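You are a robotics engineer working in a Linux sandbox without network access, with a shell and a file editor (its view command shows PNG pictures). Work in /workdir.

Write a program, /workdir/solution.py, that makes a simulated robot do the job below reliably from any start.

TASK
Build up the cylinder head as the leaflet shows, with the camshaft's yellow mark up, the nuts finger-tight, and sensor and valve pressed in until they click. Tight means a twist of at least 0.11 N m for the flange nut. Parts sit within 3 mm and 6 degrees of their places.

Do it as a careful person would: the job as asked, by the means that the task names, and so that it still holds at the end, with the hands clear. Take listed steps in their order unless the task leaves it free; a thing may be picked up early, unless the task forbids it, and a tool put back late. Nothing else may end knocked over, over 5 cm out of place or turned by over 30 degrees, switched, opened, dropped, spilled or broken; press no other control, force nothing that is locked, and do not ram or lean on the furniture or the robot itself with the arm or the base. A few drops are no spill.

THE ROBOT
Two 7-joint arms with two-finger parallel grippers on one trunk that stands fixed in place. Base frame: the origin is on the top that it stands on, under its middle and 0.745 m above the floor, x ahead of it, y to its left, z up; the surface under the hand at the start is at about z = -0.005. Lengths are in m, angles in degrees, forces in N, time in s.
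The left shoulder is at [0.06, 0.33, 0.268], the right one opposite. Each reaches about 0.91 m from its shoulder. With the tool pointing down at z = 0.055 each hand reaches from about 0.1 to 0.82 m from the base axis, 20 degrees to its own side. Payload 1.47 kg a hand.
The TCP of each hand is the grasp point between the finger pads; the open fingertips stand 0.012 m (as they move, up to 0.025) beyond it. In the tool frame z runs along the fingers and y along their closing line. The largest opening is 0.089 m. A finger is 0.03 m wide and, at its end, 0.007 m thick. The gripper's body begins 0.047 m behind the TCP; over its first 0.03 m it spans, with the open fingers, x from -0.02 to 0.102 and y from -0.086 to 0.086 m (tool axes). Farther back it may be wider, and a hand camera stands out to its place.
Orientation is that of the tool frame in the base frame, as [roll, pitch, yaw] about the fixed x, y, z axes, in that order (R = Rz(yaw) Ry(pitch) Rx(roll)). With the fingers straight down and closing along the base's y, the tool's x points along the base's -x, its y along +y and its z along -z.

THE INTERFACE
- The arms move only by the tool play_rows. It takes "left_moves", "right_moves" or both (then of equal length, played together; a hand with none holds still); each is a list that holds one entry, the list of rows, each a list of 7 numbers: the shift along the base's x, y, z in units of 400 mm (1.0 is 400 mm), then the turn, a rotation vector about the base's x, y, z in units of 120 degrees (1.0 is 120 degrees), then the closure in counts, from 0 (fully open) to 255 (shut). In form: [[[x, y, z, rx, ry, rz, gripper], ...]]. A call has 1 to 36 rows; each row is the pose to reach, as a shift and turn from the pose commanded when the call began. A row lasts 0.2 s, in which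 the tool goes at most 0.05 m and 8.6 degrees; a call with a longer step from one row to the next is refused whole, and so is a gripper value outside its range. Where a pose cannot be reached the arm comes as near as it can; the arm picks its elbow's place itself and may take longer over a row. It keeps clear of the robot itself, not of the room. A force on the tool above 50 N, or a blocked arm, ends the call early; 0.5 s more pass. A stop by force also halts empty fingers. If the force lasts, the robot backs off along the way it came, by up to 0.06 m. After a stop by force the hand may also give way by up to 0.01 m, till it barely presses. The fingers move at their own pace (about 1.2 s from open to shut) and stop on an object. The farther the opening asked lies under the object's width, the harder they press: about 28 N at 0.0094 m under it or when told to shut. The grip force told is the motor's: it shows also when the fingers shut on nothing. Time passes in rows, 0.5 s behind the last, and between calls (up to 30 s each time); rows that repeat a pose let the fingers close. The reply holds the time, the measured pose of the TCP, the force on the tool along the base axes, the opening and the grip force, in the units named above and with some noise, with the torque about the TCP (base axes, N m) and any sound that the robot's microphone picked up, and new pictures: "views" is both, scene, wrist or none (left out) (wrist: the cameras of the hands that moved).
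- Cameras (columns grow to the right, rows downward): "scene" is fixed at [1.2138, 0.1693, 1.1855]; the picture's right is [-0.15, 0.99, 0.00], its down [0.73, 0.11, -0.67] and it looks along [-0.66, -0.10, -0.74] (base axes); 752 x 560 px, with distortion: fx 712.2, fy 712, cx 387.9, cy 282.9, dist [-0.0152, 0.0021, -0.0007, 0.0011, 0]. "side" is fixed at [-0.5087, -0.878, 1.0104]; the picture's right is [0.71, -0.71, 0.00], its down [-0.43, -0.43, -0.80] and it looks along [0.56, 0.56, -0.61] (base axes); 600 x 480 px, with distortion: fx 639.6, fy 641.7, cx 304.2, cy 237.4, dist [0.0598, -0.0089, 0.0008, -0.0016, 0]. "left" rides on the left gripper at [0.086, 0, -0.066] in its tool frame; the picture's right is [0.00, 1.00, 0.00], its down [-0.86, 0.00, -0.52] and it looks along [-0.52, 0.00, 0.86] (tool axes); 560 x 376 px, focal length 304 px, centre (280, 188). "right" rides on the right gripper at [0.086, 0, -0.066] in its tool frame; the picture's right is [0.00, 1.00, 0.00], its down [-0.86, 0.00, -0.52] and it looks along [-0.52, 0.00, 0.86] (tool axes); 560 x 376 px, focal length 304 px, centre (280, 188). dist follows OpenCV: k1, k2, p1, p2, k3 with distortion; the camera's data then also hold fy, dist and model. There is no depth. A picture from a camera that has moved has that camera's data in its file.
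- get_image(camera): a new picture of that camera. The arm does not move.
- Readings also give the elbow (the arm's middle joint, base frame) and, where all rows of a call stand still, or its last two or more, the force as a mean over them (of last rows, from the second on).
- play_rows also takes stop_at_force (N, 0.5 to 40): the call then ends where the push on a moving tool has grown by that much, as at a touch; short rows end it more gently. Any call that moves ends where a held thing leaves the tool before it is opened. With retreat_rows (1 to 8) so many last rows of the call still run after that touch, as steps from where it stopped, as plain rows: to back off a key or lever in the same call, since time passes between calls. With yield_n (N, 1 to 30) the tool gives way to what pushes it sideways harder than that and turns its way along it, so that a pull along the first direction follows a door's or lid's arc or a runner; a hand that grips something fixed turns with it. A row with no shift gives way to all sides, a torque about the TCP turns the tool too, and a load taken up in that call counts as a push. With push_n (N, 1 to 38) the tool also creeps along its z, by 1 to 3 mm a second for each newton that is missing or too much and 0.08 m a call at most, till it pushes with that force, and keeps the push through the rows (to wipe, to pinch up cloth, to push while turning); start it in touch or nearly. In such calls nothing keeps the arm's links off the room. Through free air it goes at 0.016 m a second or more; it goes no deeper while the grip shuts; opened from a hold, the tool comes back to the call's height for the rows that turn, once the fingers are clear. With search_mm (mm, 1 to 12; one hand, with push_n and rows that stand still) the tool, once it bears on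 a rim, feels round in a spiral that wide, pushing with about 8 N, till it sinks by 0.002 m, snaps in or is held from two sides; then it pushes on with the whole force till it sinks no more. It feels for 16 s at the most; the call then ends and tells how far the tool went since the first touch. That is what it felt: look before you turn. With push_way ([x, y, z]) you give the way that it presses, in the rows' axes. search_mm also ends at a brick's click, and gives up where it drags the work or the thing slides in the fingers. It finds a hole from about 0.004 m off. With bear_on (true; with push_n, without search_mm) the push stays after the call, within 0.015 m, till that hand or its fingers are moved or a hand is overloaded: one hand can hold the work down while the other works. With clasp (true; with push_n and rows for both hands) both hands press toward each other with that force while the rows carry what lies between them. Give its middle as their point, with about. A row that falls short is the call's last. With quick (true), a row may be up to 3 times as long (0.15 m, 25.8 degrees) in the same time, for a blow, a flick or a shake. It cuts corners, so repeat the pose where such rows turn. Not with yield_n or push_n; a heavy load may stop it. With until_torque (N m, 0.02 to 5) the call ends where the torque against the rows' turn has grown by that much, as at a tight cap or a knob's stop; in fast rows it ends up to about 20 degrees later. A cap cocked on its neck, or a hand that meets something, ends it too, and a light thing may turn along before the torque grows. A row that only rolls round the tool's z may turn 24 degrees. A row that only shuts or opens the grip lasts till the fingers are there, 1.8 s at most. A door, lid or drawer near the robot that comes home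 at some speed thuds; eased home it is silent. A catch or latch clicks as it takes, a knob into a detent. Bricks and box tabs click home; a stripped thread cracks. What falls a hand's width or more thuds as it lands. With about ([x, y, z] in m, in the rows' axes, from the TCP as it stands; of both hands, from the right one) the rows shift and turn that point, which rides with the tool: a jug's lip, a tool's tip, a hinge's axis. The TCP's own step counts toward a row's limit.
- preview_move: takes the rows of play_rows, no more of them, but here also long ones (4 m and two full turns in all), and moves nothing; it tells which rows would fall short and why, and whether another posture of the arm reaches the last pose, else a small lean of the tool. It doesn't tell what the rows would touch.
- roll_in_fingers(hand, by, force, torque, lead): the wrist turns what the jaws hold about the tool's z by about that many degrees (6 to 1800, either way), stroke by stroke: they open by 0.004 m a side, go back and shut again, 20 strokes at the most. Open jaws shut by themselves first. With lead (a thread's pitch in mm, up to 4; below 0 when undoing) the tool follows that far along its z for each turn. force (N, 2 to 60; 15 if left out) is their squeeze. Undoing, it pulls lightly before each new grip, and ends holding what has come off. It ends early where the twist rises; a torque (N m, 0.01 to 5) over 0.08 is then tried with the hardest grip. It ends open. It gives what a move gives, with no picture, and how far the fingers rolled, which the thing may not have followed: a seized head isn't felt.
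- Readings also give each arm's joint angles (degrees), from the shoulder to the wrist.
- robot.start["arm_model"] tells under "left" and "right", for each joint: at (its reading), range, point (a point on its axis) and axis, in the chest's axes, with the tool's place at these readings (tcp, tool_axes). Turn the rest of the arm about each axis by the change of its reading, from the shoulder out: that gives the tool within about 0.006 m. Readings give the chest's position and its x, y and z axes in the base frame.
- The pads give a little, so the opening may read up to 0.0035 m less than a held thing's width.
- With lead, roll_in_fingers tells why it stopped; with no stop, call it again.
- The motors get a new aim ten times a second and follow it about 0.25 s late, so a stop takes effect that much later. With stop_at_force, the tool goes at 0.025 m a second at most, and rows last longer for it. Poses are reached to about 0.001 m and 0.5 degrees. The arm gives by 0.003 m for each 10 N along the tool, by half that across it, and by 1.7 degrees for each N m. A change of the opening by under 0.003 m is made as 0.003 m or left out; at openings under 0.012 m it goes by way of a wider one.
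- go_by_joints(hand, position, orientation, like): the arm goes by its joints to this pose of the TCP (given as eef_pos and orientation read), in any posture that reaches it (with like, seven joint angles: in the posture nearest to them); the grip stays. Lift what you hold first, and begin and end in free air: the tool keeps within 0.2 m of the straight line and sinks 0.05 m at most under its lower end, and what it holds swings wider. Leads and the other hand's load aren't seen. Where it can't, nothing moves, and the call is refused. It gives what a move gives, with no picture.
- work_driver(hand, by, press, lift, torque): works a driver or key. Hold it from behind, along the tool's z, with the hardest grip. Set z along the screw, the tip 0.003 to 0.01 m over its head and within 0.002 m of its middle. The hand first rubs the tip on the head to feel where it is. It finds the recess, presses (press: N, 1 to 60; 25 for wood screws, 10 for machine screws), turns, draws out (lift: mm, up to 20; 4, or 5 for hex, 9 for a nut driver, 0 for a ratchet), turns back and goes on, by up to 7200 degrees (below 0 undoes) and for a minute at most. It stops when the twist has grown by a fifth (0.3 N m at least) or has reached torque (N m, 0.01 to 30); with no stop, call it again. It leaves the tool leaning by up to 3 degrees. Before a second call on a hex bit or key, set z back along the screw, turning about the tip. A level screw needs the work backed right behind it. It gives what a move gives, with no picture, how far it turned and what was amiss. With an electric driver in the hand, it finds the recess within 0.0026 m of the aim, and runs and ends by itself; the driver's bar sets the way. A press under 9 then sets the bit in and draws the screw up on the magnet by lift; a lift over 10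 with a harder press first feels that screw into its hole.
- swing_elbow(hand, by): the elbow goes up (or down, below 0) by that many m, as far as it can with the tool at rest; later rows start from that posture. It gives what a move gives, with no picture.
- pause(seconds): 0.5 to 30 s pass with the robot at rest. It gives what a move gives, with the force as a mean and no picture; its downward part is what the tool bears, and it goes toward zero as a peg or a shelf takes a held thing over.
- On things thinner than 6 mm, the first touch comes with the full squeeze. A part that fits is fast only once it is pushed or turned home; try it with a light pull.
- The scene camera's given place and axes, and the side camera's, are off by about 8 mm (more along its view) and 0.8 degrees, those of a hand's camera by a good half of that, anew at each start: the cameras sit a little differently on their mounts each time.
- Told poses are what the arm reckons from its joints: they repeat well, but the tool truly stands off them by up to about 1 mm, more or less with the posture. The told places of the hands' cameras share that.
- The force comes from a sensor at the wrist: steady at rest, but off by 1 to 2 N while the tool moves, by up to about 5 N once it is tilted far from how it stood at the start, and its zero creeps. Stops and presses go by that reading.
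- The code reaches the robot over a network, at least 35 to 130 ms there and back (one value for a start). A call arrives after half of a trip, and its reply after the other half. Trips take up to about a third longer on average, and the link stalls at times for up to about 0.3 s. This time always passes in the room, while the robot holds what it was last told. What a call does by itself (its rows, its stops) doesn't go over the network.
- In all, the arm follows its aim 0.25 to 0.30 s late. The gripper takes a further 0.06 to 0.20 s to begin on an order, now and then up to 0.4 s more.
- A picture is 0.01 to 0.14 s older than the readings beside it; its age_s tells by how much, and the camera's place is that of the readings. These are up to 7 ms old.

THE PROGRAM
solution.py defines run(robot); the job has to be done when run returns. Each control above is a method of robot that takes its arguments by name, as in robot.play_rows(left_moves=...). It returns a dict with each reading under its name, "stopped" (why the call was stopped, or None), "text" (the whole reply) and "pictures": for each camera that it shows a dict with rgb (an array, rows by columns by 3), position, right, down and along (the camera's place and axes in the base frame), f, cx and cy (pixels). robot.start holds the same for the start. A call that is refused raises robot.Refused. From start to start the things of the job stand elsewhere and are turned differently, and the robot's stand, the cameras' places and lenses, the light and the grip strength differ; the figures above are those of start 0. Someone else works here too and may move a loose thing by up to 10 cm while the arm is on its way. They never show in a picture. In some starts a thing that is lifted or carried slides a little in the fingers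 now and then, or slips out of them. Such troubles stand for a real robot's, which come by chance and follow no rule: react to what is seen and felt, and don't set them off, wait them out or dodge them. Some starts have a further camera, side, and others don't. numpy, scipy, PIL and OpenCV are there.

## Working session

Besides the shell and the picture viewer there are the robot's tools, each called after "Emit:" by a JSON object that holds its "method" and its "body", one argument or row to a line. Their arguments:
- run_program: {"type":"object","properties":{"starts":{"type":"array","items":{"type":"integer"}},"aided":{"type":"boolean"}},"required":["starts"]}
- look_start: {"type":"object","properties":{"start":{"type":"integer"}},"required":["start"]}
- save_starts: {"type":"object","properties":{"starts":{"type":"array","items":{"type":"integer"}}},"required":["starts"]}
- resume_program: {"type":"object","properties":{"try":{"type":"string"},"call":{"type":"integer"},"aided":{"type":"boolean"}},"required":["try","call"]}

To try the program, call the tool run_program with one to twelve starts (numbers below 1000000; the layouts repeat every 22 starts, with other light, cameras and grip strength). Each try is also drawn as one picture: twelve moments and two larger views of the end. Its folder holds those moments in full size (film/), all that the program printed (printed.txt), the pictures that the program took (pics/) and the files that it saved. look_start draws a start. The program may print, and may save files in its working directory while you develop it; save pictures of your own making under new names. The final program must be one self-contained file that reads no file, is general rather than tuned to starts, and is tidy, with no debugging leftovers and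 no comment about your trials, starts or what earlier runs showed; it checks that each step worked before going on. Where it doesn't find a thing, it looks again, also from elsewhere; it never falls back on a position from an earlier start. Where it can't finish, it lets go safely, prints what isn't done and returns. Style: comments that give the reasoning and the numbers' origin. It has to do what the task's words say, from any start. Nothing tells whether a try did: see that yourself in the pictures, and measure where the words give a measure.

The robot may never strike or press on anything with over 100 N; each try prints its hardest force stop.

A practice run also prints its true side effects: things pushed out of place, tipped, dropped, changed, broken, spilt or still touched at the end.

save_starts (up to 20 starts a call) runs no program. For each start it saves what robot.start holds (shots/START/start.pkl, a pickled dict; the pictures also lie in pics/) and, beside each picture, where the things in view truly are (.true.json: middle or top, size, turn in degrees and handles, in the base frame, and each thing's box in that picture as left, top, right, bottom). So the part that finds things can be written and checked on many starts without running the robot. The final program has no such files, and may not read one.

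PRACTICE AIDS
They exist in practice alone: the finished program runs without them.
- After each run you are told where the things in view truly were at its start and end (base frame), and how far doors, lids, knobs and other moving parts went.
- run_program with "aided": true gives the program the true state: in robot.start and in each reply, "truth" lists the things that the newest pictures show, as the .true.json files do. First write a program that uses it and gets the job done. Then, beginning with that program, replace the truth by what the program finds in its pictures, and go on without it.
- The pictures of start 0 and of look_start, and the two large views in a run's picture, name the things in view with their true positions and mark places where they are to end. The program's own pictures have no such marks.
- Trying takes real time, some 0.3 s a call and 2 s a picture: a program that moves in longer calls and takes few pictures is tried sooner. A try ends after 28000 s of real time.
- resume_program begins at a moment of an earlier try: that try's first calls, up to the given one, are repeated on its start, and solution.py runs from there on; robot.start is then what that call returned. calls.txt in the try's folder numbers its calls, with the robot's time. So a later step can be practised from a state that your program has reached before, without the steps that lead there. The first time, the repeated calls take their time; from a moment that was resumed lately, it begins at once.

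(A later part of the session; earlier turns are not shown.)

```bash
cd /workdir && ls && wc -l src/*.py dev/*.py
```

```text
dev
pics
runs
shots
solution.py
src
start0
survey
v
   169 src/10_basics.py
   165 src/20_shapes.py
   144 src/25_hand.py
   146 src/30_vision.py
    79 src/35_fit.py
   114 src/40_find.py
    70 src/45_parts.py
   191 src/50_move.py
    80 src/60_grasps.py
   380 src/70_job.py
    55 dev/ba.py
   186 dev/base.py
    25 dev/body.py
    15 dev/fb2.py
    28 dev/fitbody.py
    19 dev/geo.py
    49 dev/hm.py
    48 dev/hm2.py
    84 dev/kin.py
    30 dev/lib.py
    23 dev/mock.py
    17 dev/mont.py
    21 dev/ortho.py
    44 dev/s1.py
    10 dev/t1.py
     9 dev/t2.py
    20 dev/t3.py
    16 dev/t4.py
    10 dev/t5.py
    11 dev/t6.py
    17 dev/t7.py
    23 dev/t8.py
     8 dev/t9.py
    18 dev/tk.py
     6 dev/truth.py
    26 dev/x1.py
     9 dev/x10.py
    46 dev/x11.py
    21 dev/x12.py
    53 dev/x13.py
    25 dev/x14.py
    26 dev/x15.py
    31 dev/x16.py
    21 dev/x2.py
    22 dev/x3.py
     9 dev/x4.py
    37 dev/x5.py
    19 dev/x6.py
    30 dev/x7.py
    26 dev/x8.py
    25 dev/x9.py
  2756 total
Run 014 (call 209): close pictures of sensor/valve. Resume replay costs ~0.55x sim time the first time. Tappets are buckets (hollow underside) -> after a drop, which end is up matters.
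Sensor (mm along spigot dir): connector -30..-17.3 d15.5, body +-17.3 d27, spigot 17.3..34.7 d16.5; valve nipple -23.6..-11.1 d15.3, body +-11.1 d21.5, spigot ..29 d11.8; ring 4-5 mm from shoulder; spigots chamfered.
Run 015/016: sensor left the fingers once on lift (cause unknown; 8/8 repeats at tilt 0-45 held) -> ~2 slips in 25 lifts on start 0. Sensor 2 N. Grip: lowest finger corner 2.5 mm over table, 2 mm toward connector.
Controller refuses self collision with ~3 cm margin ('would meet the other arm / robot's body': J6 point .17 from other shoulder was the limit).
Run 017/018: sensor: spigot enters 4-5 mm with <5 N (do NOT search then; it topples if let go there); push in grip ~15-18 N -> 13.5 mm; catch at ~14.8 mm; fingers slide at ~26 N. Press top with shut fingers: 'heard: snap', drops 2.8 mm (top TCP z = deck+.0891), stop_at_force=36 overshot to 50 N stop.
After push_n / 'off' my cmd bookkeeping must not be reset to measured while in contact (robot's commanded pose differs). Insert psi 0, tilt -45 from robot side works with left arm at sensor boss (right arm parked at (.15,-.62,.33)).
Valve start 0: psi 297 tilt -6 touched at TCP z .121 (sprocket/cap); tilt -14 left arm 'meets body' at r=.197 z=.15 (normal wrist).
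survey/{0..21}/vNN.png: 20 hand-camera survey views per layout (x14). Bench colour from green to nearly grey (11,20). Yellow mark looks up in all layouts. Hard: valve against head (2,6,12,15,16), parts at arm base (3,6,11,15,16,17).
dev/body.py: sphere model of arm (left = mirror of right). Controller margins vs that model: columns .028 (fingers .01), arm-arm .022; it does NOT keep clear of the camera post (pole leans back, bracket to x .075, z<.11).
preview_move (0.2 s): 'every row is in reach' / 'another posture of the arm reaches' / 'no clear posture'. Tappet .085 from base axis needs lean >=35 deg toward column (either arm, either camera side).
```

```bash
cd /workdir && cat src/10_basics.py src/20_shapes.py
```

```text
"""Builds up the cylinder head in the leaflet's order.

The hand cameras survey the bench and are calibrated on the head's bolt holes. Each part is then
looked at from close by, gripped in a way that is clear of everything around it, and fitted by
feel. A part that cannot be gripped as its place needs is first put down on a free spot.

Poses are 4 x 4 matrices in the base frame. Lengths are in m, those of shapes in mm.
"""
import contextlib
import functools
import heapq
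import itertools
import math
import re
from collections import Counter, namedtuple

import cv2
import numpy as np
from scipy import ndimage
from scipy.optimize import least_squares
from scipy.sparse.csgraph import dijkstra
from scipy.spatial.transform import Rotation as Rot

MM = 0.001
X, Y, UP = np.eye(3)
inverse = np.linalg.inv


class Failed(Exception):
    """An attempt did not work; another may be made."""


class Lost(Failed):
    """A part went missing; the second argument is the place where it was last known."""


# ---------------------------------------------------------------------------- geometry

def length(v):
    return np.linalg.norm(v, axis=-1)


def unit(v):
    return v / np.maximum(length(v), 1e-12)[..., None]


def dot(a, b):
    return (a * b).sum(-1)


def apply(R, v):
    return (R @ np.asarray(v)[..., None])[..., 0]


def turn(axis, angle):
    """Rotation matrices about unit axes by angles in radians; both may be stacks."""
    vectors = np.asarray(axis) * np.asarray(angle)[..., None]
    return Rot.from_rotvec(vectors.reshape(-1, 3)).as_matrix().reshape(vectors.shape + (3,))


def angle_about(axis, a, b):
    """The turn about the axis, in radians, that takes direction a nearest to direction b."""
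    return np.arctan2(dot(axis, np.cross(a, b)), dot(a, b) - dot(axis, a) * dot(axis, b))


def pose(p=(0, 0, 0), R=np.eye(3)):
    T = np.zeros(np.shape(R)[:-2] + (4, 4))
    T[..., :3, :3], T[..., :3, 3], T[..., 3, 3] = R, p, 1
    return T


def frame(origin, axes):
    """A pose from three axes that are told with few digits."""
    return pose(origin, Rot.from_matrix(np.transpose(axes)).as_matrix())


def raised(T, height):
    return pose(height * UP) @ T


def spin(axis, degrees):
    return pose(R=turn(axis, np.radians(degrees)))


def placed(T, points):
    """Points of a frame in the frame around it; for a stack of poses, one set of points each."""
    return points @ T[..., :3, :3].swapaxes(-1, -2) + (T[:3, 3] if T.ndim == 2 else T[:, None, :3, 3])


def nudged(T, twist):
    """The pose shifted by twist[:3] and turned about its own origin by twist[3:]."""
    return pose(T[:3, 3] + twist[:3], Rot.from_rotvec(twist[3:]).as_matrix() @ T[:3, :3])


def degrees_apart(A, B):
    cosine = ((A[:3, :3] * B[:3, :3]).sum() - 1) / 2
    return np.degrees(np.arccos(np.clip(cosine, -1, 1)))


def pointing_down(yaw, tilt=0, roll=0):
    """A tool that points down, with its camera toward yaw; a positive tilt raises the camera."""
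    return spin(UP, yaw) @ spin(X, 180 + roll) @ spin(Y, tilt)


def heading(v):
    return np.degrees(np.arctan2(v[1], v[0]))


class Grid:
    """Square cells over the bench; rows run along x, columns along y."""

    def __init__(self, low=(-0.12, -0.80), high=(0.88, 0.80), cell=0.002):
        self.low, self.cell = np.array(low), cell
        self.shape = tuple(np.round((high - self.low) / cell).astype(int))

    def index(self, points):
        cells = np.rint((points[..., :2] - self.low) / self.cell).astype(int)
        return tuple(np.clip(cells[..., k], 0, self.shape[k] - 1) for k in (0, 1))

    def point(self, row, column):
        return self.low + self.cell * np.stack([row, column], -1)

    def cover(self, clouds):
        """The cells under the convex hulls of some clouds of points."""
        return hull_mask(self.shape, [((c[:, :2] - self.low) / self.cell)[:, ::-1] for c in clouds])


def hull_mask(shape, clouds):
    mask = np.zeros(shape, np.uint8)
    for cloud in clouds:
        corners = np.rint(np.clip(cloud, -4000, 4000) * 8).astype(np.int32)
        cv2.fillConvexPoly(mask, cv2.convexHull(corners), 1, shift=3)
    return mask > 0


def disc(cells):
    return np.uint8(np.hypot(*np.mgrid[-cells:cells + 1, -cells:cells + 1]) <= cells + 0.3)


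def grown(mask, cells):
    return cv2.dilate(mask.astype(np.uint8), disc(cells)) > 0


BENCH = Grid()


class Room:
    """Whatever stands on the bench, as a map of heights: all is solid below its top."""

    REACHES = np.array([0, 1, 2, 4, 6, 9, 13, 18, 24, 31, 39])

    def __init__(self, floor, heights, things=()):
        self.floor, heights = floor, np.float32(np.where(heights > floor, heights, -1))
        for cloud in (cloud for thing in things for cloud in thing.clouds()):
            np.maximum(heights, cloud[:, 2].max(), heights, where=BENCH.cover([cloud]))
        # Layer k holds the highest point within REACHES[k] cells.
        self.layers = np.dstack(list(itertools.accumulate(
            map(disc, np.diff(self.REACHES)), cv2.dilate, initial=heights)))
        self.aside = np.float32(np.r_[0, self.REACHES[:-1] + 1] * BENCH.cell)

    def from_things(self, points):
        """The distance of points from the nearest thing; at most 80 mm is told."""
        above = np.maximum(np.float32(points[..., 2:]) - self.layers[BENCH.index(points)], 0)
        return np.sqrt((above**2 + self.aside**2).min(-1, initial=0.08**2))

    def clearance(self, points):
        return np.minimum(self.from_things(points), points[..., 2] - self.floor)


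# ---------------------------------------------------------------------------- shapes
# All sizes are in mm and were measured on the things themselves, with the hand cameras.

def ring(radius, x=0, y=0, corners=24):
    angles = np.arange(corners) * 2 * np.pi / corners
    return np.c_[x + radius * np.cos(angles), y + radius * np.sin(angles)]


def box(half_x, half_y, x=0, y=0):
    return np.array([[1, -1], [1, 1], [-1, 1], [-1, -1]]) * [half_x, half_y] + [x, y]


def wrapped(*outlines):
    return cv2.convexHull(np.concatenate(outlines).astype(np.float32))[:, 0].astype(float)


def level(outline, z):
    return np.c_[outline, np.full(len(outline), z)]


def closed(line):
    return np.r_[line, line[:1]]


def circle(radius, z, x=0, y=0):
    return closed(level(ring(radius, x, y), z))


class Shape:
    """Convex prisms (outline, bottom, top) along z, and lines that show on their faces."""

    def __init__(self, prisms, marks=()):
        self.prisms = [(outline * MM, low * MM, high * MM) for outline, low, high in prisms]
        rims = [level(outline, z) for outline, *ends in self.prisms for z in ends]
        self.lines = [closed(rim) for rim in rims] + [mark * MM for mark in marks]
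        self.clouds = [np.r_[a, b] for a, b in zip(rims[::2], rims[1::2])]
        self.corners = np.concatenate(rims)
        self.faces = []
        for outline, low, high in self.prisms:
            normals = unit(np.cross(level(np.roll(outline, -1, 0) - outline, 0), UP))
            self.faces.append((np.r_[normals, [UP, -UP]],
                               np.r_[dot(normals[:, :2], outline), high, -low]))

    def edges(self, eye):
        """Starts and ends of all edges and contours as seen from a point in the shape's frame."""
        starts, ends = [line[:-1] for line in self.lines], [line[1:] for line in self.lines]
        for (outline, low, high), (normals, offsets) in zip(self.prisms, self.faces):
            facing = (normals @ eye > offsets)[:-2]
            sharp = dot(normals[:-2], np.roll(normals[:-2], 1, 0)) < 0.8
            upright = outline[sharp | (facing != np.roll(facing, 1))]
            starts.append(level(upright, low))
            ends.append(level(upright, high))
        return np.concatenate(starts), np.concatenate(ends)

    def hides(self, points, eye):
        """Which lines of sight pass through the shape, deeper than a skin of 0.15 mm."""
        hidden = np.zeros(len(points), bool)
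        for normals, offsets in self.faces:
            rate = (eye - points) @ normals.T + 1e-12
            crossing = (offsets - 0.15 * MM - points @ normals.T) / rate
            enters = np.where(rate < 0, crossing, 0).max(1, initial=0)
            hidden |= enters < np.where(rate > 0, crossing, 1).min(1, initial=1)
        return hidden


class Thing:
    """A shape at a pose."""

    def __init__(self, shape, T):
        self.shape, self.T = shape, T

    @property
    def at(self):
        return self.T[:3, 3]

    def clouds(self):
        return [placed(self.T, cloud) for cloud in self.shape.clouds]

    def hides(self, points, eye):
        back = inverse(self.T)
        return self.shape.hides(placed(back, points), placed(back, eye))


# The head's frame: origin in the middle of its deck, x away from the robot, y along the camshaft.
DECK = 98.5
BOLT_HOLES = np.array([(x, y, 0) for x in (-42, 42) for y in (-145, -45, 45, 145)])
INLET_BORES, EXHAUST_BORES = (101, 65, -65, -101), (137, 30, -30, -137)
BEARINGS = (0, 167, -167)
STUDS = [(x, y) for y in BEARINGS for x in (-24, 24)]
SENSOR_BOSS, VALVE_BOSS = (-44, -83), (-44, 83)
HEAD_BULK = [(box(67, 184), -DECK, 0)] + [(box(33, 9, 0, y), 0, 42) for y in BEARINGS]
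HEAD = Shape(
    HEAD_BULK + [(ring(3.9, x, y, 12), 42, 78) for x, y in STUDS]
    + [(ring(18, 0, y), 0, 14) for y in INLET_BORES]
    + [(ring(16.2, 0, y), 0, 14) for y in EXHAUST_BORES]
    + [(ring(13.5, *SENSOR_BOSS), 0, 18), (ring(10.5, *VALVE_BOSS), 0, 18)],
    [circle(radius, 0, x, y) for x, y, _ in BOLT_HOLES for radius in (5.2, 10)])

# The robot's feet are the arms' flanges and the camera post's base and bracket. With the arms'
# columns and the flat plates under them, they make its stand.
FOOT_PRISMS = [(ring(63, 60, 330), -8, 12), (ring(63, 60, -330), -8, 12),
               (ring(55), -10, 60), (box(90, 27, -15), 60, 105)]
FEET = Thing(Shape(FOOT_PRISMS), pose())
STAND = Thing(Shape(FOOT_PRISMS + [(outline + (60, y), -8, top) for y in (330, -330)
                                   for outline, top in ((box(87, 80), -2), (ring(46), 240))]), pose())


class Kind(Shape):
    """A kind of part. Its frame has z up, as it is fitted, and the origin on its axis.

    rests: the ways it can lie, the usual one first; each a turn about x and the origin's height.
    spans: the directions along which the jaws can close on it, each with its width.
    """

    def __init__(self, name, prisms, marks, rests, spans, brass=False):
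        super().__init__(prisms, marks)
        self.name, self.brass = name, brass
        self.rests = [pose(height * MM * UP) @ spin(X, angle) for angle, height in rests]
        self.spans = [(direction, width * MM) for direction, width in spans]


def around(width, angles):
    return [(turn(UP, np.radians(angle)) @ X, width) for angle in angles]


def tappet(name, radius):
    """A bucket, open below, with a chamfer round its top."""
    return Kind(name, [(ring(radius), -13, 12.3)],
                [circle(radius - 0.7, 13), circle(radius - 2, -13)],
                [(0, 13), (90, radius), (180, 13)], around(2 * radius, range(0, 180, 15)) + [(UP, 26)])


def plug(name, radii, ends, brass):
    """Spigot, body and connector, one on the other."""
    return Kind(name, list(zip(map(ring, radii), ends, ends[1:])), [], [(90, radii[1])],
                [(X, 2 * radii[1]), (UP, ends[-1] - ends[0])], brass)


def cap_arch(y):
    angles = np.linspace(0, np.pi, 13)
    return np.c_[12 * np.cos(angles), np.full(13, y), 12 * np.sin(angles) - 13]


def lobe(z, phase):
    nose = 14 * np.cos(np.radians(phase)), 14 * np.sin(np.radians(phase))
    return wrapped(ring(15), ring(6, *nose)), z - 5.5, z + 5.5


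INLET, EXHAUST = tappet('inlet tappet', 15), tappet('exhaust tappet', 13)
CAP = Kind('bearing cap', [(wrapped(ring(9, -24), ring(9, 24)), -13, 13)],
           [circle(4.6, z, x) for x in (-24, 24) for z in (-13, 13)] + [cap_arch(-9), cap_arch(9)],
           [(0, 13), (90, 9), (180, 13)], [(Y, 18), (UP, 26), (X, 66)])
NUT = Kind('flange nut', [(ring(8.5), -6, -4), (ring(7.5, corners=6), -4, 6)],
           [circle(4.2, z) for z in (-6, 6)], [(0, 6), (101, 7.5), (180, 6)],
           around(13, (30, 90, 150)) + [(X, 17)], brass=True)
SENSOR = plug('sensor', (8.2, 13.5, 7.7), (-34.7, -17.3, 17.3, 30), brass=True)
VALVE = plug('valve', (5.9, 10.7, 7.6), (-29, -11.1, 11.1, 23.6), brass=False)
# The camshaft's z runs from the middle journal to the sprocket, and its y toward the yellow mark.
LOBES = {-137: 225, -101: 315, -65: 45, -30: 315, 30: 225, 65: 135, 101: 45, 137: 135}
CAMSHAFT = Kind('camshaft', [(ring(10), -182, 195), (ring(25.5), 195, 201),
                             (ring(14), 154, 156), (ring(14), 178, 180)]
                + [(ring(11), z - 10, z + 10) for z in BEARINGS]
                + [lobe(z, phase) for z, phase in LOBES.items()], [], [(90, 30)], [(X, 30)])
```

```bash
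cd /workdir && cat src/25_hand.py src/30_vision.py src/35_fit.py
```

```text
# ---------------------------------------------------------------------------- the robot's body

FULL_GAP = 0.0887
CAMERA_AT, CAMERA_LOOKS = np.array([0.086, 0, -0.066]), np.array([-0.52, 0, 0.86])


def looking_at(target, distance, yaw, tilt):
    """The tool pose that has a target in the middle of its picture; tilt 31 looks straight down."""
    return pose(target) @ pointing_down(yaw, tilt) @ pose(-CAMERA_AT - distance * CAMERA_LOOKS)


def fingertip(gap):
    """How far the fingertips stand beyond the TCP: each finger swings on a 55 mm link."""
    return np.sqrt(0.055**2 - (gap / 2 - 0.009)**2) - 0.030


def jaws(gap):
    """Both fingers with their linkage, in the tool's frame."""
    inner, tip = gap / 2 / MM, fingertip(gap) / MM
    # Half the width, then from and to beyond the pad's face, then from and to behind the tip.
    blocks = ((15.5, 0, 7, 0, 9), (15.5, 0, 13, 9, 39), (10, 2, 22, 39, 50), (10, 0, 33, 50, 66),
              (8, 0, 41, 66, 76), (8, 0, 46, 76, 100))
    return Shape([(box(half, (far - near) / 2, 0, side * (inner + (far + near) / 2)),
                   tip - back, tip - front)
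                  for half, near, far, front, back in blocks for side in (1, -1)])


# The gripper's body in two steps, the box on its back, the camera, its strut, and the flange.
PALM = Shape([(box(21, 45), -77, -47), (box(37, 50), -150, -77), (box(13, 18, -43), -120, -82),
              (box(15, 15, 95), -100, -64), (box(29, 15, 66), -130, -85), (box(40, 40), -180, -150)])


@functools.lru_cache(None)
def skin(gap, spacing):
    """Points on the hand's blocks, about so far apart near the tips and twice that elsewhere."""
    points = []
    for block in jaws(gap).clouds + PALM.clouds:
        low, high = block.min(0), block.max(0)
        counts = np.ceil((high - low) / spacing / (1 if high[2] > 0 else 2)).astype(int)
        steps = np.indices(counts + 1).reshape(3, -1).T
        points.append(low + (high - low) * steps[(steps % counts == 0).any(1)] / counts)
    return np.concatenate(points)


def beads(capsules):
    """Capsules (from, to, radius) in mm, as the centres and radii of balls 30 mm apart, in m."""
    balls = np.concatenate([np.linspace((*a, radius), (*b, radius), 2 + int(math.dist(a, b) / 30))
                            for a, b, radius in capsules]) * MM
    return balls[:, :3], balls[:, 3]


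# The arms' columns, and the camera post that leans back between them.
TRUNK = beads([((60, 330, 0), (60, 330, 268), 46), ((60, -330, 0), (60, -330, 268), 46),
               ((0, 0, 100), (-200, 0, 900), 18)])


class Arm:
    """An arm's kinematics, from the joint axes that the robot reports. Postures are in degrees."""

    # For each link, capsules round the right arm as it points straight up, from its shoulder.
    LINKS = (
        [((0, 0, 0), (0, 20, 0), 50)],
        [((0, 68, 0), (0, 68, 90), 46), ((0, 68, 90), (0, 0, 150), 42)],
        [((0, 0, 150), (0, 0, 230), 45), ((0, 0, 230), (52, 0, 293), 45)],
        [((52, -65, 293), (-10, -65, 345), 44), ((-10, -65, 345), (-25, 0, 410), 40)],
        [((-25, 0, 410), (-25, 0, 490), 42), ((-25, 0, 490), (-25, -60, 560), 26),
         ((-25, -60, 560), (-25, -55, 636), 32)],
        [((-25, -20, 636), (-101, 0, 636), 42), ((-101, 0, 636), (-101, 0, 720), 42)])
    # The same for the hand, in the tool's frame.
    HAND = (((0, 0, -95), (0, 0, -160), 45), ((0, -45, -45), (0, 45, -45), 25),
            ((30, 0, -110), (92, 0, -82), 22), ((0, -30, 5), (0, 30, 5), 0))

    def __init__(self, start, side):
        model = start['arm_model'][side]
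        chest = frame(start['chest position'], start['chest axes'])
        self.range = np.array(model['range'])
        self.axis, self.point = unit(model['axis'] @ chest[:3, :3].T), placed(chest, model['point'])
        # All is referred to the posture in which every joint reads zero.
        links = self.links(-np.array(model['at']))
        self.axis = apply(links[:, :3, :3], self.axis)
        self.point = apply(links[:, :3, :3], self.point) + links[:, :3, 3]
        self.upright = links[6] @ chest @ frame(model['tcp'], model['tool_axes'])
        self.shoulder, self.outward = self.point[1], np.sign(self.point[1, 1])
        centres, radii = zip(*map(beads, self.LINKS))
        self.centres = [self.shoulder + c * [1, -self.outward, 1] for c in centres]
        self.centres.append(placed(self.upright, beads(self.HAND)[0]))
        self.radii = np.concatenate([*radii, beads(self.HAND)[1]])
        self.link = np.repeat(range(7), [len(c) for c in self.centres])

    def links(self, postures):
        """How each link has moved from the zero posture, for one posture or a stack."""
        moved = [np.eye(4)]
        for axis, point, angles in zip(self.axis, self.point, np.radians(postures).T):
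            R = turn(axis, angles)
            moved.append(moved[-1] @ pose(point - R @ point, R))
        return np.array(moved[1:])

    def tool(self, postures):
        return self.links(postures)[6] @ self.upright

    def balls(self, postures):
        return np.concatenate(list(map(placed, self.links(postures), self.centres)), -2)

    def postures(self, T):
        """Postures that reach a tool pose: for each angle of the last joint, in closed form."""
        a, shoulder, elbow, wrist = self.axis, *self.point[1::2]
        last = T @ inverse(self.upright)
        q7 = np.radians(np.arange(-170, 171))
        R6 = last[:3, :3] @ turn(a[6], -q7)
        reach = placed(last, self.point[6]) + R6 @ (wrist - self.point[6]) - shoulder
        # The distance from shoulder to wrist sets the elbow.
        upper, fore = length(elbow - shoulder), length(wrist - elbow)
        bend = (upper**2 + fore**2 - dot(reach, reach)) / (2 * upper * fore)
        q4 = angle_about(a[3], wrist - elbow, shoulder - elbow) - np.arccos(bend.clip(-1, 1))
        q4 = (q4 + np.pi / 2) % (2 * np.pi) - np.pi / 2
        R4 = turn(a[3], q4)
        bent, aim = unit(elbow - shoulder + R4 @ (wrist - elbow)), unit(reach)
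        normal = unit(np.cross(bent, aim))
        aimed = turn(normal, angle_about(normal, bent, aim))
        # The arm then swivels about that line until the fifth and sixth axes are square.
        a5, a6 = apply(aimed, R4 @ a[4]), R6 @ a[5]
        fixed = dot(aim, a5) * dot(aim, a6)
        c, s = dot(a5, a6) - fixed, dot(np.cross(aim, a5), a6)
        square = -fixed / np.maximum(np.hypot(c, s), 1e-9)
        found = []
        for branch, side in itertools.product((1, -1), repeat=2):
            R3 = turn(aim, np.arctan2(s, c) + branch * np.arccos(square.clip(-1, 1))) @ aimed
            R56, a2 = (R3 @ R4).swapaxes(1, 2) @ R6, side * unit(np.cross(a[0], R3 @ a[2]))
            found.append(np.c_[
                angle_about(a[0], a[1], a2), angle_about(a2, a[2], R3 @ a[2]),
                -angle_about(a[2], a[1], apply(R3.swapaxes(1, 2), a2)), q4,
                angle_about(a[4], a[5], R56 @ a[5]), -angle_about(a[5], a[4], a[4] @ R56), q7,
            ][(abs(bend) < 1) & (abs(square) < 1)])
        q = np.degrees(np.concatenate(found))
        return q[((q > self.range[:, 0] + 3) & (q < self.range[:, 1] - 3)).all(1)]

    def strain(self, postures, T):
        """How awkward postures are: best is the arm facing its work, elbow up, far from its stops."""
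        q1, q2, q3, q4, q5, q6, q7 = postures.T
        facing = -self.outward * heading(T[:3, 3] - self.shoulder)
        return (0.3 * (abs(q1 - facing) + abs(q3) + abs(q5)) + 2 * abs(q3 * np.sin(np.radians(q2)))
                + 3 * np.maximum([20 - abs(q6), 35 - q4, q4 - 165, abs(q7) - 150], 0).sum(0))


# ---------------------------------------------------------------------------- pictures

class Camera:
    """What is learnt about a hand's camera: its error on the mount, and how it renders colours."""

    def __init__(self):
        self.mount = np.zeros(6)
        self.grey = np.zeros(3)
        self.bench = np.zeros(3)


class View:
    """A picture as three log channels: brightness, green against red, and red against blue."""

    def __init__(self, picture, camera, tool, gap):
        self.camera = camera
        self.told = frame(picture['position'], [picture[k] for k in ('right', 'down', 'along')])
        self.lens = np.array([[picture['f'], 0, picture['cx']], [0, picture['f'], picture['cy']], UP])
        # The 10 grey levels keep the grain of dark pixels from swamping their colour.
        red, green, blue = cv2.split(np.log(picture['rgb'].astype(np.float32) + 10))
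        self.colour = cv2.merge([(red + green + blue) / 3, green - red, red - blue])
        self.size, self.burnt_out = np.array(red.shape[::-1]), picture['rgb'][..., 0] > 248
        self.fingers = grown(self.outline([Thing(jaws(gap), tool)]), 5)

    @property
    def T(self):
        return self.told @ nudged(np.eye(4), self.camera.mount)

    @property
    def eye(self):
        return self.T[:3, 3]

    def project(self, points):
        seen = placed(inverse(self.T), points) @ self.lens.T
        return seen[..., :2] / np.maximum(seen[..., 2:], 1e-3)

    def outline(self, things):
        clouds = [self.project(cloud) for thing in things for cloud in thing.clouds()]
        return hull_mask(self.size[::-1], clouds)

    def sees(self, points, things=()):
        pixels = self.project(points)
        column, row = np.clip(np.rint(pixels), 0, self.size - 1).astype(int).T
        seen = ((pixels > 3) & (pixels < self.size - 4)).all(1) & ~self.fingers[row, column]
        for thing in things:
            seen[seen] = ~thing.hides(points[seen], self.eye)
        return seen

    def sample(self, pixels):
        return cv2.remap(self.colour, pixels.astype(np.float32), None, cv2.INTER_LINEAR,
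                         borderMode=cv2.BORDER_REPLICATE)

    def flatten(self, image, grid, z):
        """The image as it would lie on the level plane at height z."""
        plane = np.c_[grid.cell * Y, grid.cell * X, [*grid.low, z] - self.eye]
        return cv2.warpPerspective(image, self.lens @ self.T[:3, :3].T @ plane, grid.shape[::-1],
                                   flags=cv2.INTER_LINEAR | cv2.WARP_INVERSE_MAP)

    def shadow(self, things, grid, z):
        """The cells of the level plane at height z that lie behind the things."""
        eye, cast = self.eye, []
        for cloud in (cloud for thing in things for cloud in thing.clouds()):
            if cloud[:, 2].max() > z:
                drop = eye[2] - np.clip(cloud[:, 2:], z, eye[2] - 0.01)
                cast.append(eye + (cloud - eye) * (eye[2] - z) / drop)
        return grid.cover(cast)


def peaks(scores, spacing):
    """The local maxima over a stack of maps, highest first: the score, its map and its cell."""
    top = scores.max(0)
    cells = zip(*np.nonzero((top == ndimage.maximum_filter(top, spacing)) & (top > 0)))
    return sorted(((top[cell], scores[:, cell[0], cell[1]].argmax(), cell) for cell in cells),
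                  reverse=True)


def find_head(views):
    """The head's pose to a few mm: a light deck with a row of dark bores, between its bolt holes."""
    grid, z = Grid((0.12, -0.6), (0.78, 0.6), 0.003), (DECK - 5) * MM
    total, count = np.zeros(grid.shape, np.float32), np.full(grid.shape, 1e-3, np.float32)
    for view in views:
        usable = (~view.fingers).astype(np.float32)
        light = view.colour[..., 0] - np.median(view.colour[..., 0])
        total += view.flatten(light * usable, grid, z)
        count += view.flatten(usable, grid, z)
    patch = Grid((-0.06, -0.165), (0.06, 0.165), grid.cell)
    dark = Shape([(ring(13, 0, y), 0, 0) for y in INLET_BORES + EXHAUST_BORES]
                 + [(ring(6, x, y), 0, 0) for x, y in [*BOLT_HOLES[:, :2], SENSOR_BOSS, VALVE_BOSS]])
    yaws = range(-30, 31)
    scores = np.array([
        cv2.matchTemplate(total / count, cv2.blur(pattern, (3, 3)), cv2.TM_CCOEFF) for pattern in
        (np.float32(~patch.cover(Thing(dark, spin(UP, yaw)).clouds())) for yaw in yaws)])
    heads = [Thing(HEAD, pose((*grid.point(*cell) - patch.low, z)) @ spin(UP, yaws[best]))
             for _, best, cell in peaks(scores, 15)[:5]]
    return max(heads, key=lambda head: sum(len(bolt_holes(view, head, 0.014)[0]) for view in views))


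def bolt_hole(view, expected, reach):
    """The pixel at the middle of a dark bolt hole within reach of a point, or None."""
    half = 0.008 + reach
    grid = Grid(expected[:2] - half, expected[:2] + half, 0.0004)
    radius = np.hypot(*np.mgrid[-20:21, -20:21]) * grid.cell
    pattern = np.clip((radius - 0.005) / 0.001, -1, 1).astype(np.float32)
    flat = view.flatten(view.colour, grid, expected[2])[..., 0]
    score = cv2.matchTemplate(np.exp(flat), pattern, cv2.TM_CCOEFF_NORMED,
                              mask=np.float32(radius < 0.008))
    score = np.nan_to_num(score, posinf=0, neginf=0)
    i, j = np.unravel_index(score.argmax(), score.shape)
    if not 0.8 < score[i, j] < 1 or min(i, j) == 0 or max(i, j) == len(score) - 1:
        return None
    between = [(a - c) / (2 * (a - 2 * b + c))
               for a, b, c in (score[i - 1:i + 2, j], score[i, j - 1:j + 2])]
    return view.project([*grid.point(i + 20 + between[0], j + 20 + between[1]), expected[2]])


def bolt_holes(view, head, reach, others=()):
    """The bolt holes that a picture shows: their places on the head, and their pixels."""
    holes = BOLT_HOLES * MM
    holes = holes[view.sees(placed(head.T, holes), [head, STAND, *others])]
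    found = [(hole, bolt_hole(view, placed(head.T, hole), reach)) for hole in holes]
    found = [(hole, pixel) for hole, pixel in found if pixel is not None]
    return [np.array([pair[k] for pair in found]).reshape(-1, 3 - k) for k in (0, 1)]


def calibrate(views, head, reaches):
    """Fits the head's pose and the cameras' mounts to the bolt holes; returns the misses in px."""
    cameras = list(dict.fromkeys(view.camera for view in views))
    for reach in reaches:
        start = head.T
        seen = [(view, *bolt_holes(view, head, reach)) for view in views]
        seen = [entry for entry in seen if len(entry[1])]

        def misses(x):
            head.T = nudged(start, [*x[:3], 0, 0, x[3]])
            for camera, mount in zip(cameras, x[4:].reshape(-1, 6)):
                camera.mount = mount
            # Mounts are off by about 4 mm and 0.5 degrees; that much counts as 0.2 px.
            prior = x[4:].reshape(-1, 6) * np.repeat([50, 22], 3)
            return np.concatenate([(view.project(placed(head.T, holes)) - pixels).ravel()
                                   for view, holes, pixels in seen] + [prior.ravel()])

        guess = np.concatenate([np.zeros(4)] + [camera.mount for camera in cameras])
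        left = misses(least_squares(misses, guess, loss='soft_l1', f_scale=0.5, x_scale=MM).x)
    return length(left[:-6 * len(cameras)].reshape(-1, 2))


class EdgeScan:
    """A thing's edges as one picture should show them, and the edges that it does show nearby."""

    STEP = 0.5

    def __init__(self, thing, view, twists, others):
        edges = thing.shape.edges(placed(inverse(thing.T), view.eye))
        start, end = (placed(thing.T, points) for points in edges)
        span = view.project(end) - view.project(start)
        pieces = np.clip(np.ceil(length(span) / 4), 1, 80).astype(int)
        edge = np.repeat(np.arange(len(span)), pieces)
        share = np.concatenate([(np.arange(n) + 0.5) / n for n in pieces])
        points = start[edge] + share[:, None] * (end - start)[edge]
        seen = view.sees(points, [thing, *others])
        points, edge = points[seen], edge[seen]
        self.weight = (length(span) / pieces)[edge]
        if len(points):
            pixels, along = view.project(points), unit(span[edge])
            across = along[:, ::-1] * [1, -1]
            self.rates = np.array([
                dot(view.project(points + t[:3] + np.cross(t[3:], points - thing.at)) - pixels, across)
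                for t in twists])
            self.half = int(min(1.2 * length(self.rates.T).max() + 4, 60) / self.STEP)
            self.peaks = self.scan(view, pixels, along, across)

    def scan(self, view, pixels, along, across):
        """Edge strength, 0 to 1, across each sample; zero except where the change is steepest."""
        offsets = self.STEP * np.arange(-self.half, self.half + 1)
        lines = pixels[:, None] + offsets[:, None] * across[:, None]
        # Shadows change brightness but not colour, so colour counts for more.
        before, on, after = (view.sample(lines + side * along[:, None]) * np.float32([1, 2, 1])
                             for side in (-1.2, 0, 1.2))
        slope = length(ndimage.gaussian_filter1d(before + on + after, 1.6, 1, 1)) / 3 / self.STEP
        askew = length(ndimage.gaussian_filter1d(after - before, 1.6, 1)) / 2.4
        strength = np.maximum(slope**2 - 2 * askew**2, 0)
        return (slope == ndimage.maximum_filter1d(slope, 3, 1)) * strength / (strength + 0.04**2)

    def blur(self, pixels):
        reach = int(3 * pixels / self.STEP)
        falloff = -0.5 * (np.arange(-reach, reach + 1) * self.STEP / pixels)**2
        self.ridges = np.exp(ndimage.grey_dilation(np.log(self.peaks + 1e-4), structure=falloff[None]))

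    def matched(self, amounts):
        """The length of edge, in px, that is borne out after so much of each twist."""
        place = np.clip(amounts @ self.rates / self.STEP + self.half, 0, 2 * self.half - 0.01)
        low, rows = place.astype(int), np.arange(len(self.weight))
        below, above = self.ridges[rows, low], self.ridges[rows, low + 1]
        return (below + (above - below) * (place - low)) @ self.weight


def freedom(shift=0.0, rise=0.0, turns=()):
    """Twists for a fit: a level shift, a change of height, and turns as (axis, degrees)."""
    twists = [np.r_[size * way, 0, 0, 0] for size, way in ((shift, X), (shift, Y), (rise, UP)) if size]
    return np.array(twists + [np.r_[0, 0, 0, np.radians(size) * axis] for axis, size in turns])


def fit(thing, views, twists, others=()):
    """Moves a thing, within the twists, onto its edges in the pictures.

    Returns the share of its visible edges that the pictures bear out, and their length in px.
    """
    random = np.random.default_rng(0)
    for scale, sharpness, tries in ((1, 1.6, 400), (0.4, 1.0, 150), (0.15, 0.7, 50)):
        scans = [EdgeScan(thing, view, twists * scale, others) for view in views]
        scans = [scan for scan in scans if len(scan.weight)]
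        if not scans:
            return 0, 0
        for scan in scans:
            scan.blur(sharpness)
        best = np.zeros(len(twists))
        for spread, count in ((1, tries), (0.4, 50), (0.2, 40), (0.08, 30)):
            amounts = np.r_[[best], best + random.uniform(-spread, spread, (count, len(twists)))]
            matched = sum(scan.matched(amounts) for scan in scans)
            best = amounts[matched.argmax()]
        thing.T = nudged(thing.T, best @ twists * scale)
    visible = sum(scan.weight.sum() for scan in scans)
    return matched.max() / visible, visible
```

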